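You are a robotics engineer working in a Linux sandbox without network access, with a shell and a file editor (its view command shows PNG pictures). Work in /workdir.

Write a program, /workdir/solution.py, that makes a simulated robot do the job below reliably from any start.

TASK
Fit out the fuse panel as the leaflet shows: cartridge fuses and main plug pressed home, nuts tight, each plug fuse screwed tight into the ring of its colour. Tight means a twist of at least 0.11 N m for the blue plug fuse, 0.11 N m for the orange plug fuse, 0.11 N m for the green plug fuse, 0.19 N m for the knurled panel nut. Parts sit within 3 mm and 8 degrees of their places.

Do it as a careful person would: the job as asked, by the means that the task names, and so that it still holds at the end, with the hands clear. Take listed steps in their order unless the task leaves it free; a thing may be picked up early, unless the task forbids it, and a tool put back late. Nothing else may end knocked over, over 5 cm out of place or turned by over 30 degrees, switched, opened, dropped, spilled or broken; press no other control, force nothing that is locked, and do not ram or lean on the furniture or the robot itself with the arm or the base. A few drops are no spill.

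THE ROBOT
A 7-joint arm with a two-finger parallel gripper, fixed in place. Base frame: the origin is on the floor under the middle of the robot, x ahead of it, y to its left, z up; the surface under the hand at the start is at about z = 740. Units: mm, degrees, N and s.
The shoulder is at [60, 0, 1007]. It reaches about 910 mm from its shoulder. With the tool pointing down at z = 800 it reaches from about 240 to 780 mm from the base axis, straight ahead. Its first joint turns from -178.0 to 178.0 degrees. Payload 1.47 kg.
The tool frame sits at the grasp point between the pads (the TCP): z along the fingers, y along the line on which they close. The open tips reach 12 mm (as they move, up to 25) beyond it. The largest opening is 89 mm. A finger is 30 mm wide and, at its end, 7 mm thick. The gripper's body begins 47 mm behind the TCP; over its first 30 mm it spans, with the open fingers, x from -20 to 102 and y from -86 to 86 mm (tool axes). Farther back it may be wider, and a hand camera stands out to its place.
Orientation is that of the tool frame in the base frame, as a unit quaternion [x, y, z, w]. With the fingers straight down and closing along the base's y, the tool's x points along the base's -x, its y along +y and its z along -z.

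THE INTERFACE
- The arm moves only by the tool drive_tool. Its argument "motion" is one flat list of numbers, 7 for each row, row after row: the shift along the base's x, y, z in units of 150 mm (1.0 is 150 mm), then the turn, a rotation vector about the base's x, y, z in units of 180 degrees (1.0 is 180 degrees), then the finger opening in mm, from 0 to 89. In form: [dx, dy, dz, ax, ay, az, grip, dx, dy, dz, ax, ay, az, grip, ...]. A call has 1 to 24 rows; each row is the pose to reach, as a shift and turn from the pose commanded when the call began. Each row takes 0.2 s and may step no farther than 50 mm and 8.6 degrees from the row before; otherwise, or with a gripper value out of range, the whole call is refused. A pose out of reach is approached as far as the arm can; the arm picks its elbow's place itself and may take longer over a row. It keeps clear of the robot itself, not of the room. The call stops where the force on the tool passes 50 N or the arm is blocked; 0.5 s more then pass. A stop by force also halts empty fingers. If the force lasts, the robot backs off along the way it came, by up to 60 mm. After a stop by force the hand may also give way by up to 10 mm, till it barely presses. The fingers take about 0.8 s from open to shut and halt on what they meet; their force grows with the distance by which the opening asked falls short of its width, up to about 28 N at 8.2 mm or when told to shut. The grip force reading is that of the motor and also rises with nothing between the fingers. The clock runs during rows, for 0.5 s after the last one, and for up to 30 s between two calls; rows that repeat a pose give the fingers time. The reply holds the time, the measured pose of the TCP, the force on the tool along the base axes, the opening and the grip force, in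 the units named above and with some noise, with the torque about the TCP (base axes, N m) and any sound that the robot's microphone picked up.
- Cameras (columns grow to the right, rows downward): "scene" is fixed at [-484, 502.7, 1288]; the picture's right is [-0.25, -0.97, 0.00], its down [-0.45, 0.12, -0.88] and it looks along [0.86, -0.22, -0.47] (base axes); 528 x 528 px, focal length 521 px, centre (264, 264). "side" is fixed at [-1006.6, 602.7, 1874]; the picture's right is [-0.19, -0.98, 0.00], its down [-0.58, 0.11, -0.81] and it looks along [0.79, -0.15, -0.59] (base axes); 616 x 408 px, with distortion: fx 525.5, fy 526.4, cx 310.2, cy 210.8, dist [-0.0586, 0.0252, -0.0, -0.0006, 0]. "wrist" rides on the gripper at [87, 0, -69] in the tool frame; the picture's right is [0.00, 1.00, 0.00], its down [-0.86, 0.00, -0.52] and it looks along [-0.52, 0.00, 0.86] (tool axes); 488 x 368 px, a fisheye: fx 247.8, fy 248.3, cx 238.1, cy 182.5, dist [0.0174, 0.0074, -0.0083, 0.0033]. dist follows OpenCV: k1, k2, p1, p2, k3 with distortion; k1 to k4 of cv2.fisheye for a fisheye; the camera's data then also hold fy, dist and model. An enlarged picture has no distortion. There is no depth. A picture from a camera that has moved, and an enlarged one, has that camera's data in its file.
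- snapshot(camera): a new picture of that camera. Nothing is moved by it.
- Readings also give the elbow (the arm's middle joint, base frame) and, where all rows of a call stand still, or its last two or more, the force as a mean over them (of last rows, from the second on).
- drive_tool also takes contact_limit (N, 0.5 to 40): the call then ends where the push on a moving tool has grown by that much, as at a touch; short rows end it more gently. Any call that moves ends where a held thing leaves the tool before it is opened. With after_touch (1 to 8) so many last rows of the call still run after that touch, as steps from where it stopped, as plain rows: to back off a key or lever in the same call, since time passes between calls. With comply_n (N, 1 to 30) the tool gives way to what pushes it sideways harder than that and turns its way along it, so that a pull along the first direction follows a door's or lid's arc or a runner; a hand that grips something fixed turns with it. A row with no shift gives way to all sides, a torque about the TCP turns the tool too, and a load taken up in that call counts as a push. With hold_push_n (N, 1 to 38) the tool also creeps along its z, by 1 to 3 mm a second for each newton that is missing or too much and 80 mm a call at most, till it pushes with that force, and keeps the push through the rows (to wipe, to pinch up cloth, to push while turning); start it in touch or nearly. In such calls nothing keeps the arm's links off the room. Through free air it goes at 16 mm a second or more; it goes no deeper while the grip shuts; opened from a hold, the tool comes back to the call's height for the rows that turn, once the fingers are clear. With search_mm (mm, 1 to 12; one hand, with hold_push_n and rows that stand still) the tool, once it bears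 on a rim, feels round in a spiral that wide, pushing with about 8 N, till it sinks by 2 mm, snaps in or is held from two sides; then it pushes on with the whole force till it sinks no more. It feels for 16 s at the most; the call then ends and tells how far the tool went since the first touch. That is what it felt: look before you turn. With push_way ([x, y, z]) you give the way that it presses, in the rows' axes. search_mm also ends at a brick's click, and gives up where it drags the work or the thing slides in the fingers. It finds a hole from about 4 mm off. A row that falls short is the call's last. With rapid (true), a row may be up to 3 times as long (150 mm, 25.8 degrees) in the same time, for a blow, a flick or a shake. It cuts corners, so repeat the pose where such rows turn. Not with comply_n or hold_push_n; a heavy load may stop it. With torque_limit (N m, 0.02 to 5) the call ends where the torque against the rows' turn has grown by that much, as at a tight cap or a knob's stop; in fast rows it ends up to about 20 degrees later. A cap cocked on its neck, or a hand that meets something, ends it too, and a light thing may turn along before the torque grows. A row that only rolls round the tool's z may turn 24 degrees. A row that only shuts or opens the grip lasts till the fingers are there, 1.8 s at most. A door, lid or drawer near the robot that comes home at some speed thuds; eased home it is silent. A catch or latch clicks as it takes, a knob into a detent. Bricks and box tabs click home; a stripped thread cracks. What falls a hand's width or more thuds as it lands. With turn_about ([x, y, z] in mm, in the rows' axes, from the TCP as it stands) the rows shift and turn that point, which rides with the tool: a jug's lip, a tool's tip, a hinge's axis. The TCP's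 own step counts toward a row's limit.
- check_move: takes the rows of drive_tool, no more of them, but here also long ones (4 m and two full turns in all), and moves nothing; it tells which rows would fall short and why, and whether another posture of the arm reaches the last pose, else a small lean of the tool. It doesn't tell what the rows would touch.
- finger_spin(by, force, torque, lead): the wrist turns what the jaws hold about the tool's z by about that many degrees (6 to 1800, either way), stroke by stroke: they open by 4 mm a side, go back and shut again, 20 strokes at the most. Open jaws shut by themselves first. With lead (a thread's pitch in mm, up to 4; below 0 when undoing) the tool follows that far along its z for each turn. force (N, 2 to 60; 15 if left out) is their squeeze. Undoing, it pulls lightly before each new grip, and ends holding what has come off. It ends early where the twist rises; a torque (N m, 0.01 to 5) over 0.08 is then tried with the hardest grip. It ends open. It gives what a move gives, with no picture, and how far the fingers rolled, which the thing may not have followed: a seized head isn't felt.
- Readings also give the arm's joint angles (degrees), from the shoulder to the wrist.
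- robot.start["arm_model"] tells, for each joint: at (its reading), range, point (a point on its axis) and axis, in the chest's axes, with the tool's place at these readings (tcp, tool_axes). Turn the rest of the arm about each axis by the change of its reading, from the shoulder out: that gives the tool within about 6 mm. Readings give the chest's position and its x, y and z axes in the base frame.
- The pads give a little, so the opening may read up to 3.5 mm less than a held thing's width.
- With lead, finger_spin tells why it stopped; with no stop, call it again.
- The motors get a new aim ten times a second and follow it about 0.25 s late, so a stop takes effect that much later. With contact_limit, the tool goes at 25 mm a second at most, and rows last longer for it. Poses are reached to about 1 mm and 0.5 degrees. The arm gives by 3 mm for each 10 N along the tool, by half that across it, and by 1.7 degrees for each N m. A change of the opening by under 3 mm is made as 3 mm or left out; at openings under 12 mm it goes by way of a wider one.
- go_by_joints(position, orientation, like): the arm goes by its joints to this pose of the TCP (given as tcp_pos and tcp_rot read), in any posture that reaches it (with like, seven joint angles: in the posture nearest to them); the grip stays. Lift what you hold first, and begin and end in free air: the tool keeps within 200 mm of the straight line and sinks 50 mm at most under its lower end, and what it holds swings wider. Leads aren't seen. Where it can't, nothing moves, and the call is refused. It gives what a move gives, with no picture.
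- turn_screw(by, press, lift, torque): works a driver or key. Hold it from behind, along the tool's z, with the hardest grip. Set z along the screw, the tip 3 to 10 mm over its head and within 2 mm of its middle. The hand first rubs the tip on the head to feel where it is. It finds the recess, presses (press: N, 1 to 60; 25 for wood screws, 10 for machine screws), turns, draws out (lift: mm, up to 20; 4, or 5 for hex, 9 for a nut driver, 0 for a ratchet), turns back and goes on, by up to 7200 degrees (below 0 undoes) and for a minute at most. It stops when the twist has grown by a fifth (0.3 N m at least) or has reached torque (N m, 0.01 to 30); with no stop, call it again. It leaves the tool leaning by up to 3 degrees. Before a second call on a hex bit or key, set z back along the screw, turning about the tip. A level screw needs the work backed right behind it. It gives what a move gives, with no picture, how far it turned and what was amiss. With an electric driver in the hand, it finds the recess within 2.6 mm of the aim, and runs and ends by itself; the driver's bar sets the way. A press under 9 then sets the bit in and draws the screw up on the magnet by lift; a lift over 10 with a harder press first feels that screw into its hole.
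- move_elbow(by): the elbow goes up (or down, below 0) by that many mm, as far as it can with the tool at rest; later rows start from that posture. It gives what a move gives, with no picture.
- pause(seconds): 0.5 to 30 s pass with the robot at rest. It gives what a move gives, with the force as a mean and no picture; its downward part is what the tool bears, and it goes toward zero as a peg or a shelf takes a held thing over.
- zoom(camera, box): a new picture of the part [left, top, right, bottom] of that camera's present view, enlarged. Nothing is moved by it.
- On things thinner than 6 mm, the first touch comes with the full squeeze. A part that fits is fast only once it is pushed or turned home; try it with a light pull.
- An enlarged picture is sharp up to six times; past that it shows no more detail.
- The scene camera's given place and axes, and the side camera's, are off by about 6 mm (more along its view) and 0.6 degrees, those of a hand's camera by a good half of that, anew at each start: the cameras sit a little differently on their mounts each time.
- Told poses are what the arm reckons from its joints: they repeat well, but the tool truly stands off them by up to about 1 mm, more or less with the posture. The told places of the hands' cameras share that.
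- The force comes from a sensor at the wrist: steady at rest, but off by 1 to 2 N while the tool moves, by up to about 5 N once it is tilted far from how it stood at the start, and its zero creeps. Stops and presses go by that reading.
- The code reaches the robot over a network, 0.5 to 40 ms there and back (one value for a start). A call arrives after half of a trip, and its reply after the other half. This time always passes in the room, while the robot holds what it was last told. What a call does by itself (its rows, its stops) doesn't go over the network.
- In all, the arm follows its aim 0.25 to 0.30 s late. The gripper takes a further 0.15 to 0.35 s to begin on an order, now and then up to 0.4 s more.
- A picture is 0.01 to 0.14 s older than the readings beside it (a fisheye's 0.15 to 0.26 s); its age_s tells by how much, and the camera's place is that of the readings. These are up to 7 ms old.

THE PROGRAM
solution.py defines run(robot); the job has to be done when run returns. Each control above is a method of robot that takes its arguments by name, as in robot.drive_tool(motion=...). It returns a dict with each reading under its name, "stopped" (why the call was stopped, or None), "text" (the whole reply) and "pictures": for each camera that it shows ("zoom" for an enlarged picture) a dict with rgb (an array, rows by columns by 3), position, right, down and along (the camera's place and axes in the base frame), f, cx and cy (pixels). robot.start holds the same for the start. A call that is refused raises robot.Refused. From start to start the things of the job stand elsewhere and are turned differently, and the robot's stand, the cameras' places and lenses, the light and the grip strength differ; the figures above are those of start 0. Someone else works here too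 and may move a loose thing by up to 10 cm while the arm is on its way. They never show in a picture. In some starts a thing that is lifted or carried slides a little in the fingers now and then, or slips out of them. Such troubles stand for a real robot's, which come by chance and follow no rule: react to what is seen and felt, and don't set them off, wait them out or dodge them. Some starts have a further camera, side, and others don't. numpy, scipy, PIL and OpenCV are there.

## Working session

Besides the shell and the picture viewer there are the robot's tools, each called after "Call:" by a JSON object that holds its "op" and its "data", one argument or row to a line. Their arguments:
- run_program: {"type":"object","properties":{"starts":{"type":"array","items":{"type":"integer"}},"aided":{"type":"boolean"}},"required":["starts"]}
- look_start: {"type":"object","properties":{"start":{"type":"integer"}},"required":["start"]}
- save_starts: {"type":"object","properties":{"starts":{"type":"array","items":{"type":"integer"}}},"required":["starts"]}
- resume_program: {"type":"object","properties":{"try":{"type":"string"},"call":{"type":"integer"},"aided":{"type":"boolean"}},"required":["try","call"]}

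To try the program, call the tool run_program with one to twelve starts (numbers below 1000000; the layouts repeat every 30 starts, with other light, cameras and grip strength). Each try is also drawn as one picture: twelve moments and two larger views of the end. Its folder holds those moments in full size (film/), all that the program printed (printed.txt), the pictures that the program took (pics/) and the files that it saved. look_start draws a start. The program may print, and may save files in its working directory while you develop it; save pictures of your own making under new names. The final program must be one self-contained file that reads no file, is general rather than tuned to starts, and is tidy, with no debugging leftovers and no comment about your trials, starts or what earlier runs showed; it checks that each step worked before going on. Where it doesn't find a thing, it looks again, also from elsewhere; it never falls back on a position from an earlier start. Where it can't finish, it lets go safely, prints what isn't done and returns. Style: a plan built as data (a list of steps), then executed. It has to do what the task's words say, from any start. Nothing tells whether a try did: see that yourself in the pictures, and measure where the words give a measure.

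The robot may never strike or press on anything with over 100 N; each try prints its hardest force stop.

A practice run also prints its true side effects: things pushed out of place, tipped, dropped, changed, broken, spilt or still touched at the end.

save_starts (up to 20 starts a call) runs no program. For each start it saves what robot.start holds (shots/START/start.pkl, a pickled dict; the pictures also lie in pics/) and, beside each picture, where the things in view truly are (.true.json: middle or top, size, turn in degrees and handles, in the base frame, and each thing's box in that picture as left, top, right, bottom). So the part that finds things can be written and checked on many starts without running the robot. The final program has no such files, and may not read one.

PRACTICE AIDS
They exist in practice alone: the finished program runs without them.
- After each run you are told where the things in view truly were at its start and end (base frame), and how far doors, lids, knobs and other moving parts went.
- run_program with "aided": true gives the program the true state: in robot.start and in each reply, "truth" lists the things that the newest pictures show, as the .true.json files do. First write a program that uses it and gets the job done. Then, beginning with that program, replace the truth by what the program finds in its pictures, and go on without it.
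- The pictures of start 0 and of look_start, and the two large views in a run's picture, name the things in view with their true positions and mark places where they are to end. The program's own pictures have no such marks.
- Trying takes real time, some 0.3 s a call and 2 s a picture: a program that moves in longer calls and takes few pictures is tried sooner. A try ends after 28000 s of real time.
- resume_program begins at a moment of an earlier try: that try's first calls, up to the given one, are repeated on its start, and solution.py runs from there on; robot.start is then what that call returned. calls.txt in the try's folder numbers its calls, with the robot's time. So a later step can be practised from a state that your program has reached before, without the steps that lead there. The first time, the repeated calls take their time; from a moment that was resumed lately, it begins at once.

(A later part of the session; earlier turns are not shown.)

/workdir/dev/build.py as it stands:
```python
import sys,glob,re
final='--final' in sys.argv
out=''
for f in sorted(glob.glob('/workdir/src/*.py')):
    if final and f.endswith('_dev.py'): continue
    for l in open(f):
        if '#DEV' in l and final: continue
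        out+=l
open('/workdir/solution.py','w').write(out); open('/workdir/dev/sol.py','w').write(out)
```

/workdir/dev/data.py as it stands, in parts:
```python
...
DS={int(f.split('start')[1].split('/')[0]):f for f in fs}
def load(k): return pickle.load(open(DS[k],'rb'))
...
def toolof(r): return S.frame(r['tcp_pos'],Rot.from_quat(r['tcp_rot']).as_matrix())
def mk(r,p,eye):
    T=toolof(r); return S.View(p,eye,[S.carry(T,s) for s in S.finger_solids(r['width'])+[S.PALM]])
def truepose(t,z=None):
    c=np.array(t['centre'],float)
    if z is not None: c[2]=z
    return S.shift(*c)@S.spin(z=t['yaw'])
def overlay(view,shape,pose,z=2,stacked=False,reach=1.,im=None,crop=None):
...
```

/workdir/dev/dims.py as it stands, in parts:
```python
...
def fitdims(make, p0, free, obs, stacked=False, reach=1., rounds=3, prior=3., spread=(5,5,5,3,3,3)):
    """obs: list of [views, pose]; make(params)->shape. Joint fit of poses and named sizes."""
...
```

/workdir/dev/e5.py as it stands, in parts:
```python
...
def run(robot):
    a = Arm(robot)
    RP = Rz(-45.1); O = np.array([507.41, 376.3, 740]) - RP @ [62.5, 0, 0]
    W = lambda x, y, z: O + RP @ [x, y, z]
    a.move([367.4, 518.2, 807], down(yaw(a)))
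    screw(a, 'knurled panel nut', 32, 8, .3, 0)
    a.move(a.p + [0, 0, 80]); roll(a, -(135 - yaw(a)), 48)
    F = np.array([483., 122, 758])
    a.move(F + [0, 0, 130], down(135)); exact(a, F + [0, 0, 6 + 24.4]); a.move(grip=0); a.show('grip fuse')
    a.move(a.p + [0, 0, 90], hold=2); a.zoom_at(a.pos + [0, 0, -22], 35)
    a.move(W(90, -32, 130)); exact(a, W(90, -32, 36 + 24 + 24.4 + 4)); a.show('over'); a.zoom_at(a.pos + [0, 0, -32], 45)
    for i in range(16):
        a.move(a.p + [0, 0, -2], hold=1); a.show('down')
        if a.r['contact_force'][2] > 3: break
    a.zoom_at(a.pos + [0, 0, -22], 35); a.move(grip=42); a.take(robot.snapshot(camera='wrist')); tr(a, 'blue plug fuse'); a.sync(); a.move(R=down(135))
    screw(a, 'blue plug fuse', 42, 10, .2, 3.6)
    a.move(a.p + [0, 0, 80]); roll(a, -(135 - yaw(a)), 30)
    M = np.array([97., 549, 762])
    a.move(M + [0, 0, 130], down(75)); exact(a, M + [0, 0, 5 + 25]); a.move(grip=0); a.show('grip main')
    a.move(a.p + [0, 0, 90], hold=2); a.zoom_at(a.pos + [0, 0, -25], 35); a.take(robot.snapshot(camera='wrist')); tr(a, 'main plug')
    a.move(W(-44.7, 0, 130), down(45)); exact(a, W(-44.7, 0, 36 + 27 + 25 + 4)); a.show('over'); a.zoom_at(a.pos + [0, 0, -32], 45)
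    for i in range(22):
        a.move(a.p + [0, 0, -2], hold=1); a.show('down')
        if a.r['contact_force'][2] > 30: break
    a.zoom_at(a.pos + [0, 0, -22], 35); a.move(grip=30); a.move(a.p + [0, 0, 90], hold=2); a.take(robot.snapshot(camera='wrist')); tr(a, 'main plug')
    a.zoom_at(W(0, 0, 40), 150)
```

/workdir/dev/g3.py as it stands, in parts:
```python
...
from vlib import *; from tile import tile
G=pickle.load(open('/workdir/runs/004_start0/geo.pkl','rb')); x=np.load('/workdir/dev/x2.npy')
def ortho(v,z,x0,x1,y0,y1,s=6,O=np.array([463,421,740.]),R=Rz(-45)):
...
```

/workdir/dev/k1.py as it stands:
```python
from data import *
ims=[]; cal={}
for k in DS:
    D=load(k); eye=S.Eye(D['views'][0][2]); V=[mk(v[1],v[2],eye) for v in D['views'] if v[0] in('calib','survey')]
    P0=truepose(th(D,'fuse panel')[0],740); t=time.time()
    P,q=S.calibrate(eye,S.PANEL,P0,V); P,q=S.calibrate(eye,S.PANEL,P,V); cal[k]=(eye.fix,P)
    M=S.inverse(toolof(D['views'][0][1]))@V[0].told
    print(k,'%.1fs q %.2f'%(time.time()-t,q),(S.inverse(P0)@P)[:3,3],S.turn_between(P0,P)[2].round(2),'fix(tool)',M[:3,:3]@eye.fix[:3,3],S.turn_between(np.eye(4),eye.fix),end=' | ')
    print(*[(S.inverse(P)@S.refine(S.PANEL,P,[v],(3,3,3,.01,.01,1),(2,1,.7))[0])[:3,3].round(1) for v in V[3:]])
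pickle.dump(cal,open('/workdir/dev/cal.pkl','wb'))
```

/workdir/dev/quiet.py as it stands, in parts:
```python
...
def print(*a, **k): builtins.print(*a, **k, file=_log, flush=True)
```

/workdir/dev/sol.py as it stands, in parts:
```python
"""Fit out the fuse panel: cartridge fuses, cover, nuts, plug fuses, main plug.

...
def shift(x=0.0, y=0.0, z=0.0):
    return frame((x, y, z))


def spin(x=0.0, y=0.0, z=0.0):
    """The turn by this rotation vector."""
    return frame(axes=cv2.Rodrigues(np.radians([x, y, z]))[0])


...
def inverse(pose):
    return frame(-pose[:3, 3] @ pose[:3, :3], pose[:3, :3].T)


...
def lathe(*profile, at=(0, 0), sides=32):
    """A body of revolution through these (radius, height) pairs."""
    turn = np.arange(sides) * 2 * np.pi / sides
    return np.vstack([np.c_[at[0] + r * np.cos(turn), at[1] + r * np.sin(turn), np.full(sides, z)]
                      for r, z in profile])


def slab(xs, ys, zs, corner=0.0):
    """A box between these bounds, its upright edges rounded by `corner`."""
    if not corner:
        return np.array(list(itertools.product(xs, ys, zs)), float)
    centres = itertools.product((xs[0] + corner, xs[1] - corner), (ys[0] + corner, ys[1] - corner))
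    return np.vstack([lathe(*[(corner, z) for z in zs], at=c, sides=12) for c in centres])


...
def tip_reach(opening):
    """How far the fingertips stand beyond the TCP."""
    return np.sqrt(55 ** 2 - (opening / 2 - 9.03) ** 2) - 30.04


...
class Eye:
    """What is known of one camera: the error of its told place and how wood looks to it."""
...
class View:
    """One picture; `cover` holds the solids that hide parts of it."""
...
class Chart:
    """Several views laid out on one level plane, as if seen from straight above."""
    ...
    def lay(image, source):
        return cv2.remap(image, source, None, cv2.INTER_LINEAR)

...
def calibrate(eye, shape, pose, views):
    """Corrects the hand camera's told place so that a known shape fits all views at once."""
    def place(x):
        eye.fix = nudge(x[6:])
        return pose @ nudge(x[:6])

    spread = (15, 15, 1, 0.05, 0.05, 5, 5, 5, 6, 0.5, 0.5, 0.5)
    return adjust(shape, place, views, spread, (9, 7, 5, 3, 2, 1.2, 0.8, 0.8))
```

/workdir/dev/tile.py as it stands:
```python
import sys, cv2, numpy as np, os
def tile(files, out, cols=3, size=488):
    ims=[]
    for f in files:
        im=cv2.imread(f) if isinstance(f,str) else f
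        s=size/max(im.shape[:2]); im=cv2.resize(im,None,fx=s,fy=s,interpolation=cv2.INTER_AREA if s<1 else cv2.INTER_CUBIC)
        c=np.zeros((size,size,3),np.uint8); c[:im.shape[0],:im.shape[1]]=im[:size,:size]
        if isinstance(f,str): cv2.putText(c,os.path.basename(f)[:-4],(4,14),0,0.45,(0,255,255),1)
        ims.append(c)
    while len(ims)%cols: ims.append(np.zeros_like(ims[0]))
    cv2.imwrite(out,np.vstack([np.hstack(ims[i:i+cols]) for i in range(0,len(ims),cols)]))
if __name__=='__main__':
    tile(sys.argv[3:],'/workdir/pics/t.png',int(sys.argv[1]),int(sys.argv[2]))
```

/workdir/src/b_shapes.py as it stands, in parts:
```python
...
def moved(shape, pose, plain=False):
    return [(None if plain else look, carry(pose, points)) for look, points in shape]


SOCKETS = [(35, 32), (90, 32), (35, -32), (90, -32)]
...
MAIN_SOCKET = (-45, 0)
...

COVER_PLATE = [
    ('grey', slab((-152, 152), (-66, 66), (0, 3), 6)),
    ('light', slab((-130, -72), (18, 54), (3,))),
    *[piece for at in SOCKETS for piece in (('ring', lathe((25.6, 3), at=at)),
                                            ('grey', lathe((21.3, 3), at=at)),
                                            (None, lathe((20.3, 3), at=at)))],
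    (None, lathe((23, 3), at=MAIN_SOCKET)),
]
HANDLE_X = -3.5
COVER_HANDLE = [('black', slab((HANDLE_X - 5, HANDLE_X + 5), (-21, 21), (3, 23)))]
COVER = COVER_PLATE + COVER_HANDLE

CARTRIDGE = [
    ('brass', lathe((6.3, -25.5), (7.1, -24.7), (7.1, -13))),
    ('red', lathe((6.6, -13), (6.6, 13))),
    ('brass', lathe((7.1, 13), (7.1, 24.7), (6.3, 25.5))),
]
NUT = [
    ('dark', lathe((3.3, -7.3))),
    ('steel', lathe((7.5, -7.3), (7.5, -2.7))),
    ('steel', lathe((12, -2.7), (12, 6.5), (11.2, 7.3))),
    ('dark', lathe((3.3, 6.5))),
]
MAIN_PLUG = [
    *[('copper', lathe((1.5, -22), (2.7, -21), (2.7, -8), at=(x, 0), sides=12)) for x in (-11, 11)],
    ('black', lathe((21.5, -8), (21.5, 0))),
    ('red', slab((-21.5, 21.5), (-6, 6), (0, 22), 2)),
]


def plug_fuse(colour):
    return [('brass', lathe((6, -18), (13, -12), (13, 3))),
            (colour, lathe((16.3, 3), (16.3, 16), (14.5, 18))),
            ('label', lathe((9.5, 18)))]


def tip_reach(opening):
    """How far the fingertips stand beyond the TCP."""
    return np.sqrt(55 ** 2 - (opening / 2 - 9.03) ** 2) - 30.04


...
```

```bash
cd /workdir/dev && cat > k3.py <<'E'
from dims import *
from sol import slab,lathe
def make(p,w=88.8):
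    i=w/2+p['i']; t=S.tip_reach(w)+p['t']; h=p['h']; c=p['c']
    pad=np.vstack([slab((-h+c,h-c),(i,i+p['a']),(t,)),slab((-h,h),(i,i+p['a2']),(t-c,)),slab((-p['h2'],p['h2']),(i,i+p['b']),(t-30,))])
    link=np.vstack([slab((-19,19),(i-4,i+22),(t-24,t-50))])
    return [('dark',pad*(1,s,1)) for s in(-1,1)]+[(None,link*(1,s,1)) for s in(-1,1)]
cal=pickle.load(open('cal.pkl','rb')); obs=[]
for k in DS:
    D=load(k); eye=S.Eye(D['views'][0][2]); eye.fix=cal[k][0]
    for v in D['views'][:4]:
        obs.append([[S.View(v[2],eye)],toolof(v[1]),toolof(v[1])])
p0=dict(i=0,t=0,h=15,c=2,a=7,a2=7,b=11,h2=15)
O=[o[:2] for o in obs]
p=fitdims(make,p0,['h','c','a','a2','b','h2'],O,reach=2,rounds=3,spread=(1,1,1,.001,.001,.001))
p=fitdims(make,p,['h','c','a','a2','b','h2'],O,reach=.8,rounds=3,spread=(1,1,1,.001,.001,.001))
R=np.array([(S.inverse(o[2])@a[1])[:3,3] for o,a in zip(obs,O)]).reshape(-1,4,3)
for k,r in zip(DS,R): print(k,r.mean(0),r.std(0),round(cal[k][1][2,3]-740,2))
print(R.mean((0,1)),R.mean(1).std(0))
tile([overlay(o[0][0],make(p),o[1],z=3)[y:y+700,x:x+700] for o,x,y in ((O[39],0,760),(O[39],760,760),(O[8],50,400))],'/workdir/pics/t.png',3,600)
E
python3 k3.py
```

```text
med 0.827 h=15.39 c=2.37 a=7.00 a2=6.21 b=10.91 h2=14.68
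med 0.618 h=15.72 c=2.70 a=7.00 a2=5.74 b=10.81 h2=14.31
med 0.529 h=16.06 c=2.97 a=7.00 a2=5.36 b=10.75 h2=13.95
sd h=0.10 c=0.12 a=3.00 a2=0.08 b=0.08 h2=0.08
med 0.356 h=16.34 c=3.19 a=7.00 a2=5.10 b=10.71 h2=13.64
med 0.349 h=16.63 c=3.52 a=7.50 a2=4.84 b=10.72 h2=13.32
med 0.349 h=16.92 c=3.86 a=7.42 a2=4.68 b=10.73 h2=12.95
sd h=0.08 c=0.09 a=0.05 a2=0.06 b=0.08 h2=0.07
0 [ 1.12 -0.85 -2.43] [0.28 0.23 0.16] 0.91
1 [ 1.78 -0.   -0.95] [0.33 0.13 0.14] -0.13
2 [ 1.26  0.2  -2.73] [0.12 0.2  0.22] 0.94
4 [ 1.22  0.44 -1.6 ] [0.23 0.1  0.22] 0.47
6 [ 1.27 -0.27 -1.46] [0.08 0.05 0.06] -0.51
7 [ 1.23 -0.37 -1.03] [0.18 0.09 0.3 ] 0.34
8 [ 1.1  -0.26 -1.98] [0.27 0.18 0.23] 0.47
9 [ 1.58 -0.38 -0.34] [0.19 0.13 0.04] -1.38
10 [ 1.89  0.56 -1.17] [0.13 0.11 0.12] 0.13
11 [ 1.19  0.24 -2.59] [0.19 0.12 0.09] 2.56
12 [ 0.87 -0.14  0.01] [0.31 0.16 0.12] -1.05
13 [ 0.12  0.24 -1.98] [0.18 0.1  0.11] 0.81
14 [ 1.07 -0.01 -1.68] [0.27 0.19 0.13] 0.65
15 [ 1.16  0.07 -0.7 ] [0.06 0.07 0.12] -0.62
16 [ 1.02  0.31 -2.85] [0.09 0.24 0.13] 1.08
17 [ 0.72 -0.3  -2.53] [0.26 0.1  0.13] 2.08
[ 1.16 -0.03 -1.62] [0.4  0.35 0.85]
```

View /workdir/pics/t.png

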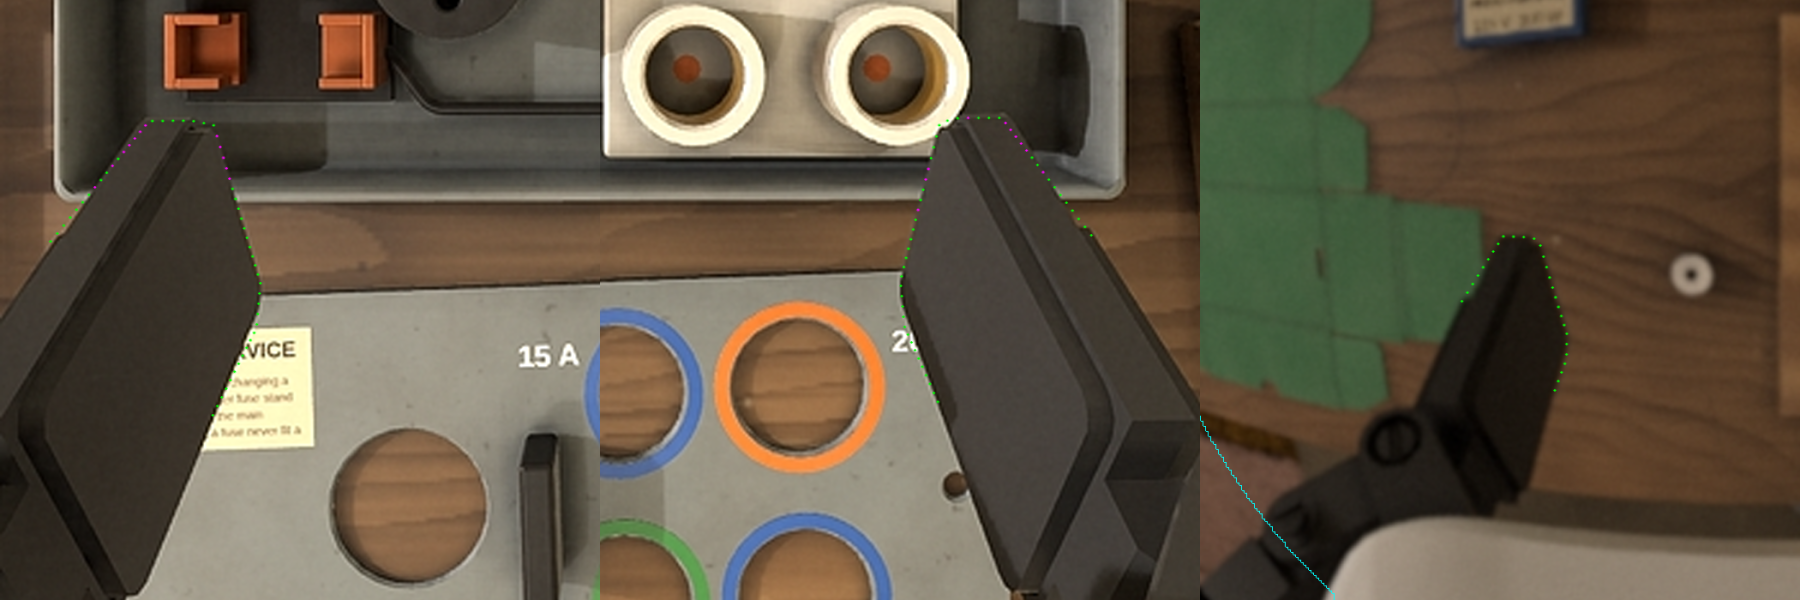

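```bash
cd /workdir && sed -i 's/spread = (15, 15, 1, 0.05/spread = (15, 15, 0.15, 0.05/' src/c_vision.py && python3 dev/build.py && cd dev && python3 k1.py | cut -c1-60 | head -16 && cat > k4.py <<'E'
from dims import *
from sol import slab,lathe
import sys
cal=pickle.load(open('cal.pkl','rb'))
G=pickle.load(open('/workdir/runs/004_start0/geo.pkl','rb')); print([(g[0],g[1],g[2],g[3]) for g in G])
def gather(name,z,pre=np.eye(4)):
    obs=[]
    for k in DS:
        D=load(k); eye=S.Eye(D['views'][0][2]); eye.fix=cal[k][0]
        for v in D['views']:
            if len(v)==4 and name in v[0] and v[3]['tilt'] in(0,8):
                t=v[3]; T=truepose(t); T[2,3]=z(T[2,3]); obs.append([[mk(v[1],v[2],eye)],T@pre,T@pre,k])
    return obs
def report(obs,O):
    d=np.array([a[1][:3,3]-o[2][:3,3] for o,a in zip(obs,O)]); print('mean',d.mean(0),'sd',d.std(0))
ims=[]
def go(name,make,p0,z,pre=np.eye(4),free=None,stacked=True,sp=(3,3,.01,.01,.01,3),show=(0,)):
    print(name); obs=gather(name,z,pre); O=[o[:2] for o in obs]; free=free or list(p0)
    p=fitdims(make,p0,free,O,stacked,reach=1.5,rounds=2,spread=sp); p=fitdims(make,p,free,O,stacked,reach=.6,rounds=3,spread=sp); report(obs,O)
    for i in show: ims.append(overlay(O[i][0][0],make(p),O[i][1],stacked=stacked,reach=.6)[188:788,188:788] if stacked else overlay(O[i][0][0],make(p),O[i][1],reach=.6))
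fuse=lambda c:lambda p:[('brass', lathe((6,-18),(p['rt'],p['zt']),(p['rt'],p['zh']))),(c,lathe((p['r'],p['zh']),(p['r'],p['zc']),(p['rc'],18))),('label',lathe((p['rl'],p['zl'])))]
pf=dict(rt=13,zt=-12,zh=3,r=16.3,zc=16,rc=14.5,rl=9.5,zl=18)
go('blue plug',fuse('blue'),pf,lambda z:z); go('orange plug',fuse('orange'),pf,lambda z:z)
go('nut',lambda p:[('dark',lathe((3.3,-7.3))),('steel',lathe((7.5,-7.3),(7.5,p['zk']))),('steel',lathe((p['r'],p['zk']),(p['r'],p['zc']),(p['rc'],7.3))),('dark',lathe((p['rh'],p['zh'])))],dict(zk=-2.7,r=12,zc=6.5,rc=11.2,rh=3.3,zh=6.5),lambda z:z+.3)
go('cartridge',lambda p:[('brass',lathe((p['rc'],-p['L']),(p['R'],-p['L']+.8),(p['R'],-p['a']))),('red',lathe((p['r'],-p['a']),(p['r'],p['a']))),('brass',lathe((p['R'],p['a']),(p['R'],p['L']-.8),(p['rc'],p['L'])))],dict(rc=6.3,R=7.1,L=25.5,a=13,r=6.6),lambda z:z,S.spin(y=90))
go('main',lambda p:[*[('copper',lathe((1.5,-22),(2.7,-21),(2.7,p['z0']),at=(x,0),sides=12)) for x in(-11,11)],('black',lathe((p['r'],p['z0']),(p['r'],p['z1']))),('red',np.vstack([slab((-p['L'],p['L']),(-p['W'],p['W']),(p['z1'],p['z2']-1.5),2),slab((1.5-p['L'],p['L']-1.5),(1.5-p['W'],p['W']-1.5),(p['z2'],),1)]))],dict(r=21.5,z0=-8,z1=0,L=21,W=6,z2=22),lambda z:z,show=(0,1))
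tile(ims,'/workdir/pics/t.png',3,520)
E
python3 k4.py | grep -v ^med.*XXX | awk 'NR<2||!/^med/||(++c%5==0)'
```

```text
0 1.6s q 0.81 [ 0.47 -0.14  0.71] -0.1 fix(tool) [ 3.48 -1.7
1 1.7s q 0.77 [-0.5   0.   -0.11] -0.06 fix(tool) [-3.11  0.
2 1.6s q 0.75 [-1.79 -0.17  0.62] -0.07 fix(tool) [ 2.58 -1.
4 1.6s q 0.78 [-0.5  -0.09  0.35] 0.1 fix(tool) [4.15 2.19 2
6 1.5s q 0.71 [-1.74 -0.05 -0.41] 0.23 fix(tool) [-8.8  -4.6
7 1.5s q 0.73 [0.13 0.29 0.27] 0.02 fix(tool) [ 4.08 -3.88 -
8 1.5s q 0.83 [-1.65 -0.48  0.39] 0.08 fix(tool) [-2.18  3.3
9 1.6s q 0.83 [ 0.29  0.18 -1.14] 0.01 fix(tool) [-1.93  0.9
10 1.5s q 0.80 [0.6  0.87 0.11] -0.09 fix(tool) [-7.03  5.26
11 1.7s q 0.78 [-0.76  1.15  1.78] -0.1 fix(tool) [-2.86  3.
12 1.6s q 0.75 [ 0.23  0.2  -0.79] -0.03 fix(tool) [-1.91 -4
13 1.6s q 0.79 [ 0.34 -0.64  0.61] -0.07 fix(tool) [-1.22  1
14 1.7s q 0.83 [ 0.   -0.1   0.56] 0.0 fix(tool) [-1.08  3.0
15 1.6s q 0.84 [ 0.24  0.05 -0.52] 0.0 fix(tool) [-3.99 -1.7
16 1.6s q 0.80 [-0.19 -0.27  0.69] 0.01 fix(tool) [ 1.25  0.
17 1.5s q 0.83 [-1.3  -0.18  1.76] 0.12 fix(tool) [-1.68 -0.
[('panel', 'sock', 170, 0), ('panel', 'clip', 170, 0), ('panel', 'sock', 135, 0), ('panel', 'clip', 135, 0), ('panel', 'sock', 135, 25), ('panel', 'clip', 135, 25), ('panel', 'sock', 90, 0), ('panel', 'clip', 90, 0), ('panel', 'sock', 45, 0), ('panel', 'clip', 45, 0), ('panel', 'sock', 0, 0), ('panel', 'clip', 0, 0), ('panel', 'sock', -45, 0), ('panel', 'clip', -45, 0), ('panel', 'sock', -45, 20), ('panel', 'clip', -45, 20), ('panel', 'sock', -90, 0), ('panel', 'clip', -90, 0), ('cover', 'rings', -45, 0), ('cover', 'label', -45, 0), ('cover', 'handle', -45, 0), ('cover', 'rings', 45, 0), ('cover', 'label', 45, 0), ('cover', 'handle', 45, 0), ('cover', 'rings', 135, 0), ('cover', 'label', 135, 0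), ('cover', 'handle', 135, 0), ('fuse', 'fuse', 135, 0), ('fuse', 'fuse', 135, 25), ('main', 'main', 135, -35), ('main', 'main', 75, -35), ('main', 'nut', 75, -35), ('main', 'cart', 75, -35), ('main', 'nut', 75, 0), ('main', 'cart', 75, 0)]
blue plug
sd rt=0.02 zt=0.20 zh=0.19 r=0.02 zc=0.17 rc=0.05 rl=0.01 zl=0.17
med 0.462 rt=12.99 zt=-12.12 zh=3.87 r=16.32 zc=16.63 rc=15.05 rl=9.62 zl=18.45
sd rt=0.02 zt=0.17 zh=0.16 r=0.01 zc=0.15 rc=0.04 rl=0.01 zl=0.15
mean [ 0.64 -0.4   0.  ] sd [0.83 0.68 0.  ]
orange plug
sd rt=0.02 zt=0.14 zh=0.12 r=0.01 zc=0.10 rc=0.05 rl=0.01 zl=0.11
med 0.512 rt=12.97 zt=-11.96 zh=3.91 r=16.32 zc=16.32 rc=15.31 rl=9.61 zl=18.62
sd rt=0.02 zt=0.09 zh=0.08 r=0.01 zc=0.05 rc=0.04 rl=0.01 zl=0.06
mean [ 0.49 -0.19  0.  ] sd [1.85 0.93 0.  ]
nut
sd zk=0.07 r=0.01 zc=0.04 rc=0.03 rh=0.01 zh=0.06
med 0.342 zk=-2.05 r=12.31 zc=5.33 rc=11.82 rh=3.36 zh=6.41
sd zk=0.06 r=0.01 zc=0.09 rc=0.03 rh=0.01 zh=0.06
mean [ 0.51 -0.26  0.  ] sd [0.87 0.76 0.  ]
cartridge
sd rc=0.03 R=0.00 L=0.02 a=0.01 r=0.00
med 0.314 rc=6.90 R=7.01 L=25.26 a=13.27 r=6.57
sd rc=0.02 R=0.01 L=0.02 a=0.01 r=0.00
mean [0.1  0.09 0.  ] sd [0.76 0.7  0.  ]
main
sd r=0.10 z0=1.01 z1=0.97 L=1.17 W=0.38 z2=1.05
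med 0.303 r=21.52 z0=-8.23 z1=-0.47 L=19.84 W=6.52 z2=22.09
sd r=0.10 z0=1.02 z1=0.98 L=1.53 W=0.46 z2=1.15
mean [ 1.13 -0.23 -0.  ] sd [0.84 0.67 0.  ]
```

View /workdir/pics/t.png

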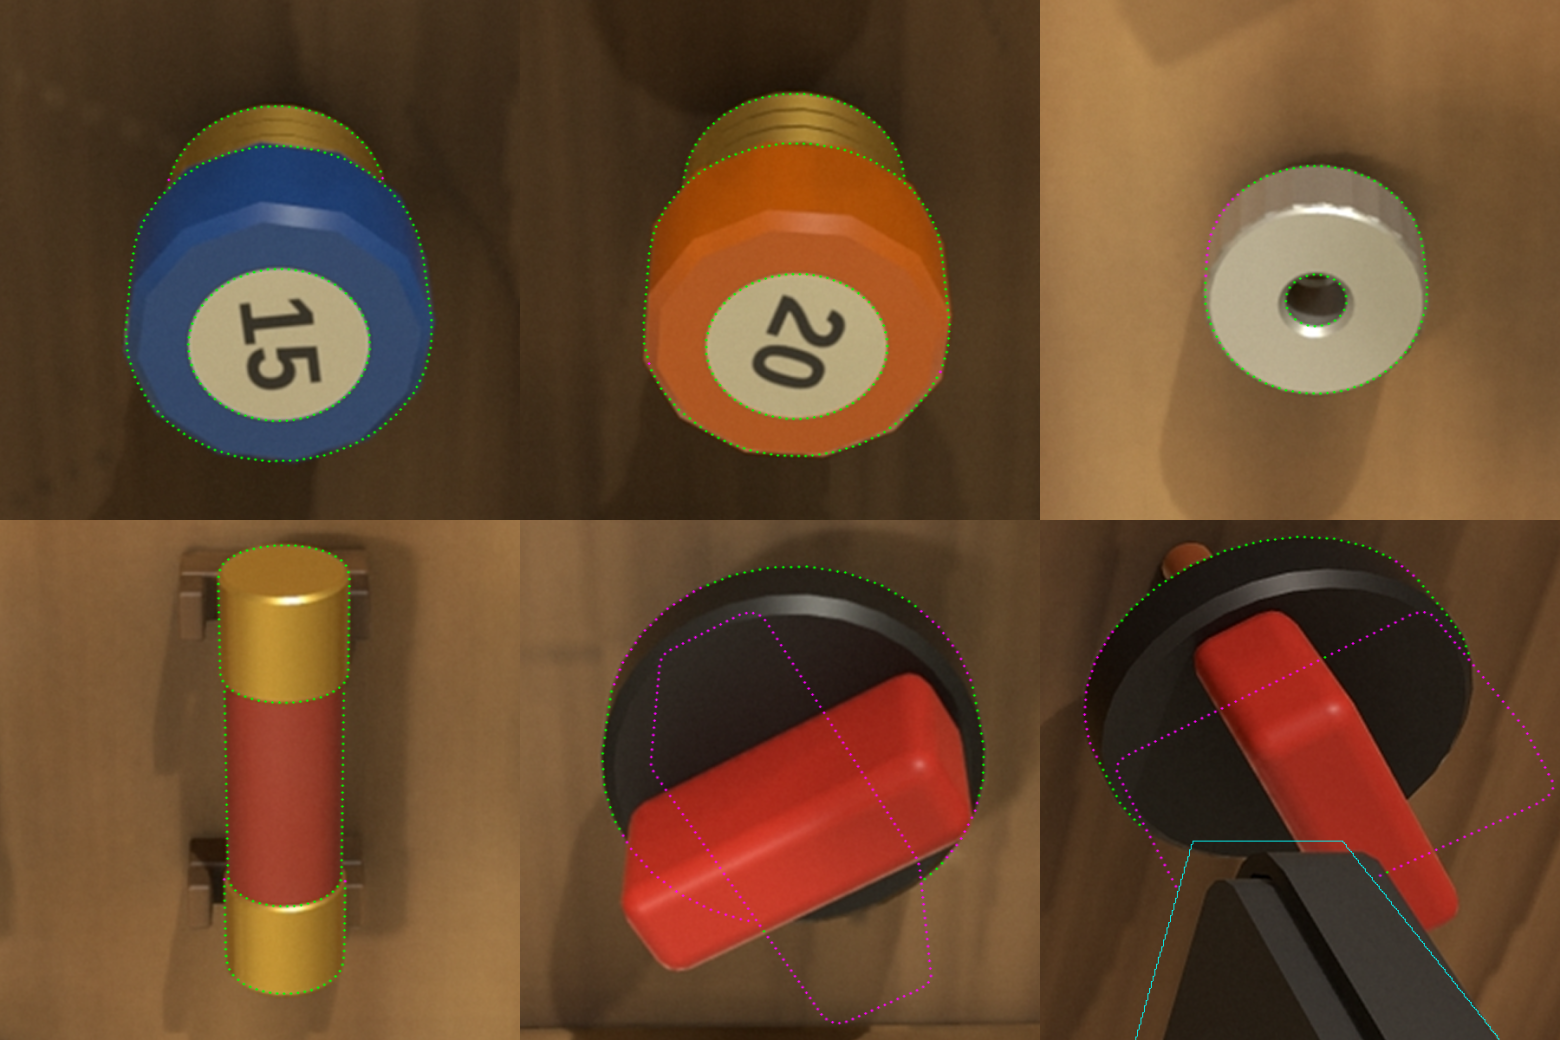

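```bash
cd /workdir/dev && python3 - <<'E'
s=open('k4.py').read()
a=s.index("go('blue plug'"); b=s.index("go('main'")
s=s[:a]+s[b:]
s=s.replace("lambda z:z,show=(0,1))","lambda z:z,S.spin(z=90),show=(0,1))").replace("; print([(g[0],g[1],g[2],g[3]) for g in G])","")
s=s.replace("tile(ims","""def cov(p):
    return [('grey',slab((-p['L'],p['L']),(-p['W'],p['W']),(0,3),6)),('light',slab((p['a'],p['b']),(p['c'],p['d']),(3,))),
    *[x for at in S.SOCKETS for x in(('ring',lathe((p['ro'],3),at=at)),('ring',lathe((p['ri'],3),at=at)),(None,lathe((p['ri']+.3,3),at=at)))],
    ('wood',lathe((p['rm'],3),at=(p['xm'],0))),('black',slab((p['hx']-p['hw'],p['hx']+p['hw']),(-p['hl'],p['hl']),(3,p['hz'])))]
go('cover',cov,dict(L=152,W=66,a=-130,b=-72,c=18,d=54,ro=25.6,ri=21.3,rm=23,xm=-45,hx=-3.5,hw=5,hl=21,hz=23),lambda z:740,stacked=False,show=(1,))
tile(ims""").replace("3,520","3,600")
open('k4.py','w').write(s)
E
python3 k4.py | awk 'NR<2||!/^med/||(++c%5==0)'
```

```text
main
sd r=0.02 z0=0.18 z1=0.18 L=0.05 W=0.02 z2=0.16
med 0.447 r=21.41 z0=-6.67 z1=0.35 L=18.73 W=5.83 z2=22.32
sd r=0.02 z0=0.11 z1=0.10 L=0.02 W=0.01 z2=0.09
mean [ 0.35  0.25 -0.  ] sd [0.74 0.49 0.  ]
cover
sd L=0.10 W=0.02 a=0.10 b=0.06 c=0.05 d=0.26 ro=0.02 ri=3.00 rm=0.03 xm=0.05 hx=0.09 hw=0.09 hl=0.06 hz=0.27
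med 0.207 L=152.43 W=66.13 a=-130.31 b=-73.31 c=19.96 d=56.27 ro=25.88 ri=21.30 rm=23.51 xm=-46.18 hx=-4.17 hw=4.11 hl=21.58 hz=21.73
sd L=0.10 W=0.01 a=0.09 b=0.06 c=0.04 d=0.04 ro=0.02 ri=3.00 rm=0.03 xm=0.05 hx=0.08 hw=0.09 hl=0.06 hz=0.26
mean [ 0.68 -0.64  0.  ] sd [0.69 0.51 0.01]
```

View /workdir/pics/t.png

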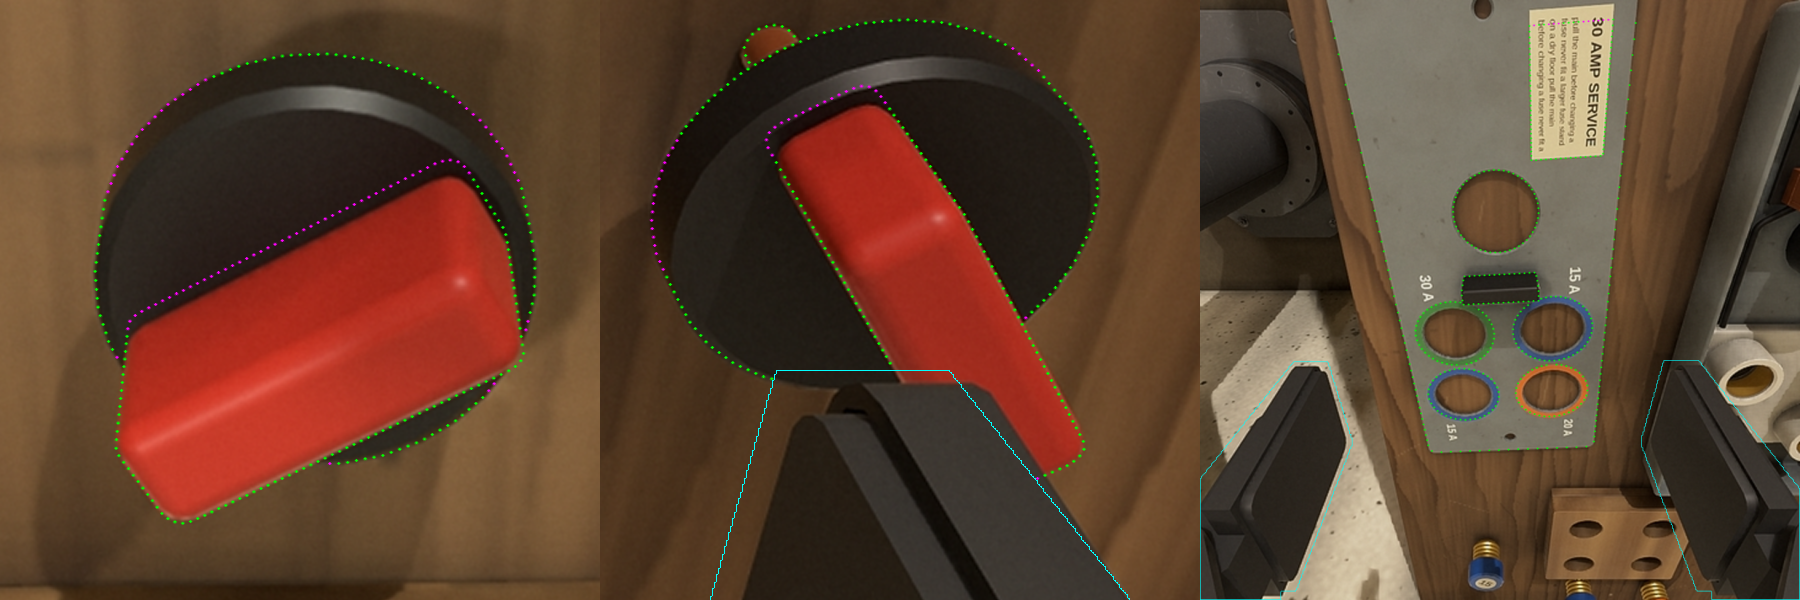

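```bash
cd /workdir && python3 - <<'E'
s=open('src/b_shapes.py').read()
a=s.index('COVER_PLATE = ['); b=s.index('def tip_reach')
s=s[:a]+'''COVER_PLATE = [
    ('grey', slab((-152.1, 152.1), (-66.1, 66.1), (0, 3), 6)),
    ('light', slab((-130.3, -73.3), (20, 56.2), (3,))),
    *[piece for at in SOCKETS for piece in (('ring', lathe((25.9, 3), at=at)), (None, lathe((21.5, 3), at=at)))],
    (None, lathe((23.5, 3), at=MAIN_SOCKET)),
]
HANDLE_X = -3.5
COVER_HANDLE = [('black', slab((HANDLE_X - 4.8, HANDLE_X + 4.8), (-21.5, 21.5), (3, 22.5)))]
COVER = COVER_PLATE + COVER_HANDLE

CARTRIDGE = [
    ('brass', lathe((6.6, -25.3), (7, -24.7), (7, -13.3))),
    ('red', lathe((6.6, -13.3), (6.6, 13.3))),
    ('brass', lathe((7, 13.3), (7, 24.7), (6.6, 25.3))),
]
NUT = [
    ('dark', lathe((3.3, -7.3))),
    ('steel', lathe((7.5, -7.3), (7.5, -2.3))),
    ('steel', lathe((12.2, -2.3), (12.2, 6), (11.6, 7.3))),
    ('dark', lathe((3.35, 6.4))),
]
MAIN_PLUG = [
    *[('copper', lathe((2, -22), (3, -21), (3, -7), at=(x, 0), sides=12)) for x in (-11, 11)],
    ('black', lathe((21.5, -7), (21.5, 1.3), (20, 2.8))),
    ('red', np.vstack([slab((-18.8, 18.8), (-5.9, 5.9), (2.8, 20.5), 2),
                       slab((-17.3, 17.3), (-4.4, 4.4), (22.2,), 1)])),
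]


def plug_fuse(colour):
    return [('brass', lathe((7, -18), (13, -12), (13, 3.8))),
            (colour, lathe((16.3, 3.8), (16.3, 16.5), (15.1, 18))),
            ('label', lathe((9.6, 18.3)))]


BOARD = [
    ('wood', slab((-58, 58), (-125, 125), (8,))),
    *[piece for y in (20, -27) for piece in moved(CARTRIDGE, shift(0, y, 21) @ spin(y=90))],
    *[('dark', lathe((3.5, 24), at=(0, y))) for y in (74, 96)],
]
BLOCK = [
    ('wood', slab((-58, 58), (-62, 62), (22,))),
    *[('hole', lathe((13.5, 22), at=at)) for at in itertools.product((-28, 28), (-32, 32))],
]


'''+s[b:]
open('src/b_shapes.py','w').write(s)
E
python3 dev/build.py; cd dev; cat > k5.py <<'E'
from data import *
cal=pickle.load(open('cal.pkl','rb')); ims=[]
for k,z in ((0,8),(13,22)):
    D=load(k); eye=S.Eye(D['views'][0][2]); eye.fix,P=cal[k]
    print([(t['name'],(S.inverse(P)@truepose(t))[:3,3].round(1),t['yaw'],t.get('size')) for t in D['truth'] if 'plug' not in t['name'] and 'nut' not in t['name']])
    V=[mk(v[1],v[2],eye) for v in D['views'] if v[0]=='survey']
    C=S.Chart(V,P@S.shift(-50,-20,z),(520,290),.65)
    im=sum(C.lay(v.smooth,s)*w[...,None]**3 for v,s,w in zip(V,C.sources,C.weights))/(sum(w**3 for w in C.weights)[...,None]+1e-9)
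    im=np.clip(im*1.3,0,255).astype(np.uint8)[::-1,:,::-1].copy()
    for g in range(-550,470,50): x=int((g+570)/.65); cv2.line(im,(x,0),(x,12),(0,255,255)); cv2.putText(im,str(g),(x,24),0,.4,(0,255,255))
    for g in range(-300,270,50): y=int((270-g)/.65); cv2.line(im,(0,y),(12,y),(0,255,255)); cv2.putText(im,str(g),(14,y),0,.4,(0,255,255))
    ims.append(im)
cv2.imwrite('../pics/t.png',np.vstack(ims))
E
python3 k5.py
```

```text
Traceback (most recent call last):
  File "/workdir/dev/k5.py", line 5, in <module>
    print([(t['name'],(S.inverse(P)@truepose(t))[:3,3].round(1),t['yaw'],t.get('size')) for t in D['truth'] if 'plug' not in t['name'] and 'nut' not in t['name']])
                                    ~~~~~~~~^^^
  File "/workdir/dev/data.py", line 18, in truepose
    return S.shift(*c)@S.spin(z=t['yaw'])
                                ~^^^^^^^
KeyError: 'yaw'
```

View /workdir/pics/t.png

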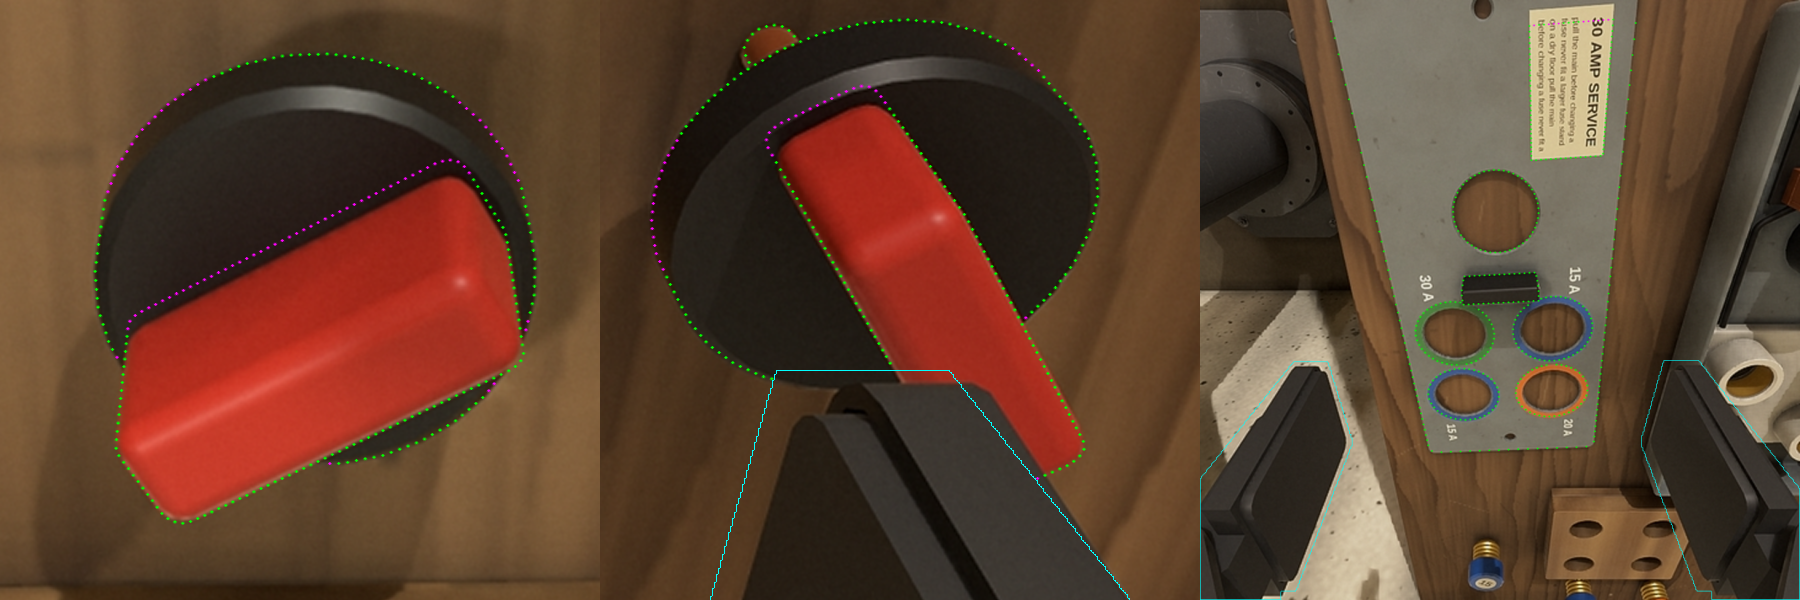

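```bash
cd /workdir/dev; sed -i "s/S.spin(z=t\['yaw'\])/S.spin(z=t.get('yaw',0))/" data.py; sed -i "s/truepose(t))\[:3,3\].round(1),t\['yaw'\]/truepose(t))[:3,3].round(1),t.get('yaw')/; s/if 'plug' not in/if 'centre' in t and 'plug' not in/" k5.py; python3 k5.py
```

```text
[('panel cover', array([   9.8, -178. ,   10.4]), -46.0, [304.0, 132.0, 23.0]), ('cartridge fuse', array([-237.8, -129. ,   20.8]), -45.0, [51.0, 14.0, 14.0]), ('cartridge fuse', array([-238.6,  -81.6,   20.8]), -45.0, [51.0, 14.0, 14.0]), ('fuse panel', array([-0.4,  0.2, 22.3]), -45.0, [304.0, 132.0, 46.0]), ('drilled fuse block', array([250. , -74.4,   9.9]), -45.0, [116.0, 124.0, 22.0]), ('fuse parts board', array([-238.6, -100. ,   11.8]), -45.0, [116.0, 250.0, 24.0]), ('projector bulb carton', array([-470.1,   54.5,    9.1]), -41.0, [85.0, 40.0, 19.0]), ('green mailer right inner wall', array([-533.4, -118.2,    1.4]), None, None), ('green mailer right wall top', array([-568.1, -117.6,    1.4]), None, None), ('fuse panel leaflet', array([-96.1, 217.2, 132.3]), -34.0, [420.0, 193.0, 265.0])]
[('panel cover', array([  23.2, -165.5,   10.6]), -46.0, [304.0, 132.0, 23.0]), ('cartridge fuse', array([-239.9,  -82.4,   20.4]), -48.0, [51.0, 14.0, 14.0]), ('cartridge fuse', array([-237.2,  -34.3,   20.4]), -48.0, [51.0, 14.0, 14.0]), ('fuse panel', array([-0.3,  0.7, 22.4]), -45.0, [304.0, 132.0, 46.0]), ('drilled fuse block', array([250.1, -74. ,  10.5]), -45.0, [116.0, 124.0, 22.0]), ('fuse panel leaflet', array([ 91.3, 225.7, 132.2]), -48.0, [420.0, 193.0, 265.0]), ('fuse parts board', array([-237.9,  -53.4,   11.4]), -48.0, [116.0, 250.0, 24.0]), ('projector bulb carton', array([-469.9,   55.2,    8.3]), -41.0, [85.0, 40.0, 19.0]), ('green mailer right inner wall', array([-533.3, -117.4,    0.4]),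 None, None), ('green mailer right wall top', array([-568. , -116.8,    0.4]), None, None), ('green mailer right outer wall', array([-604.1, -117.5,    0.4]), None, None)]
```

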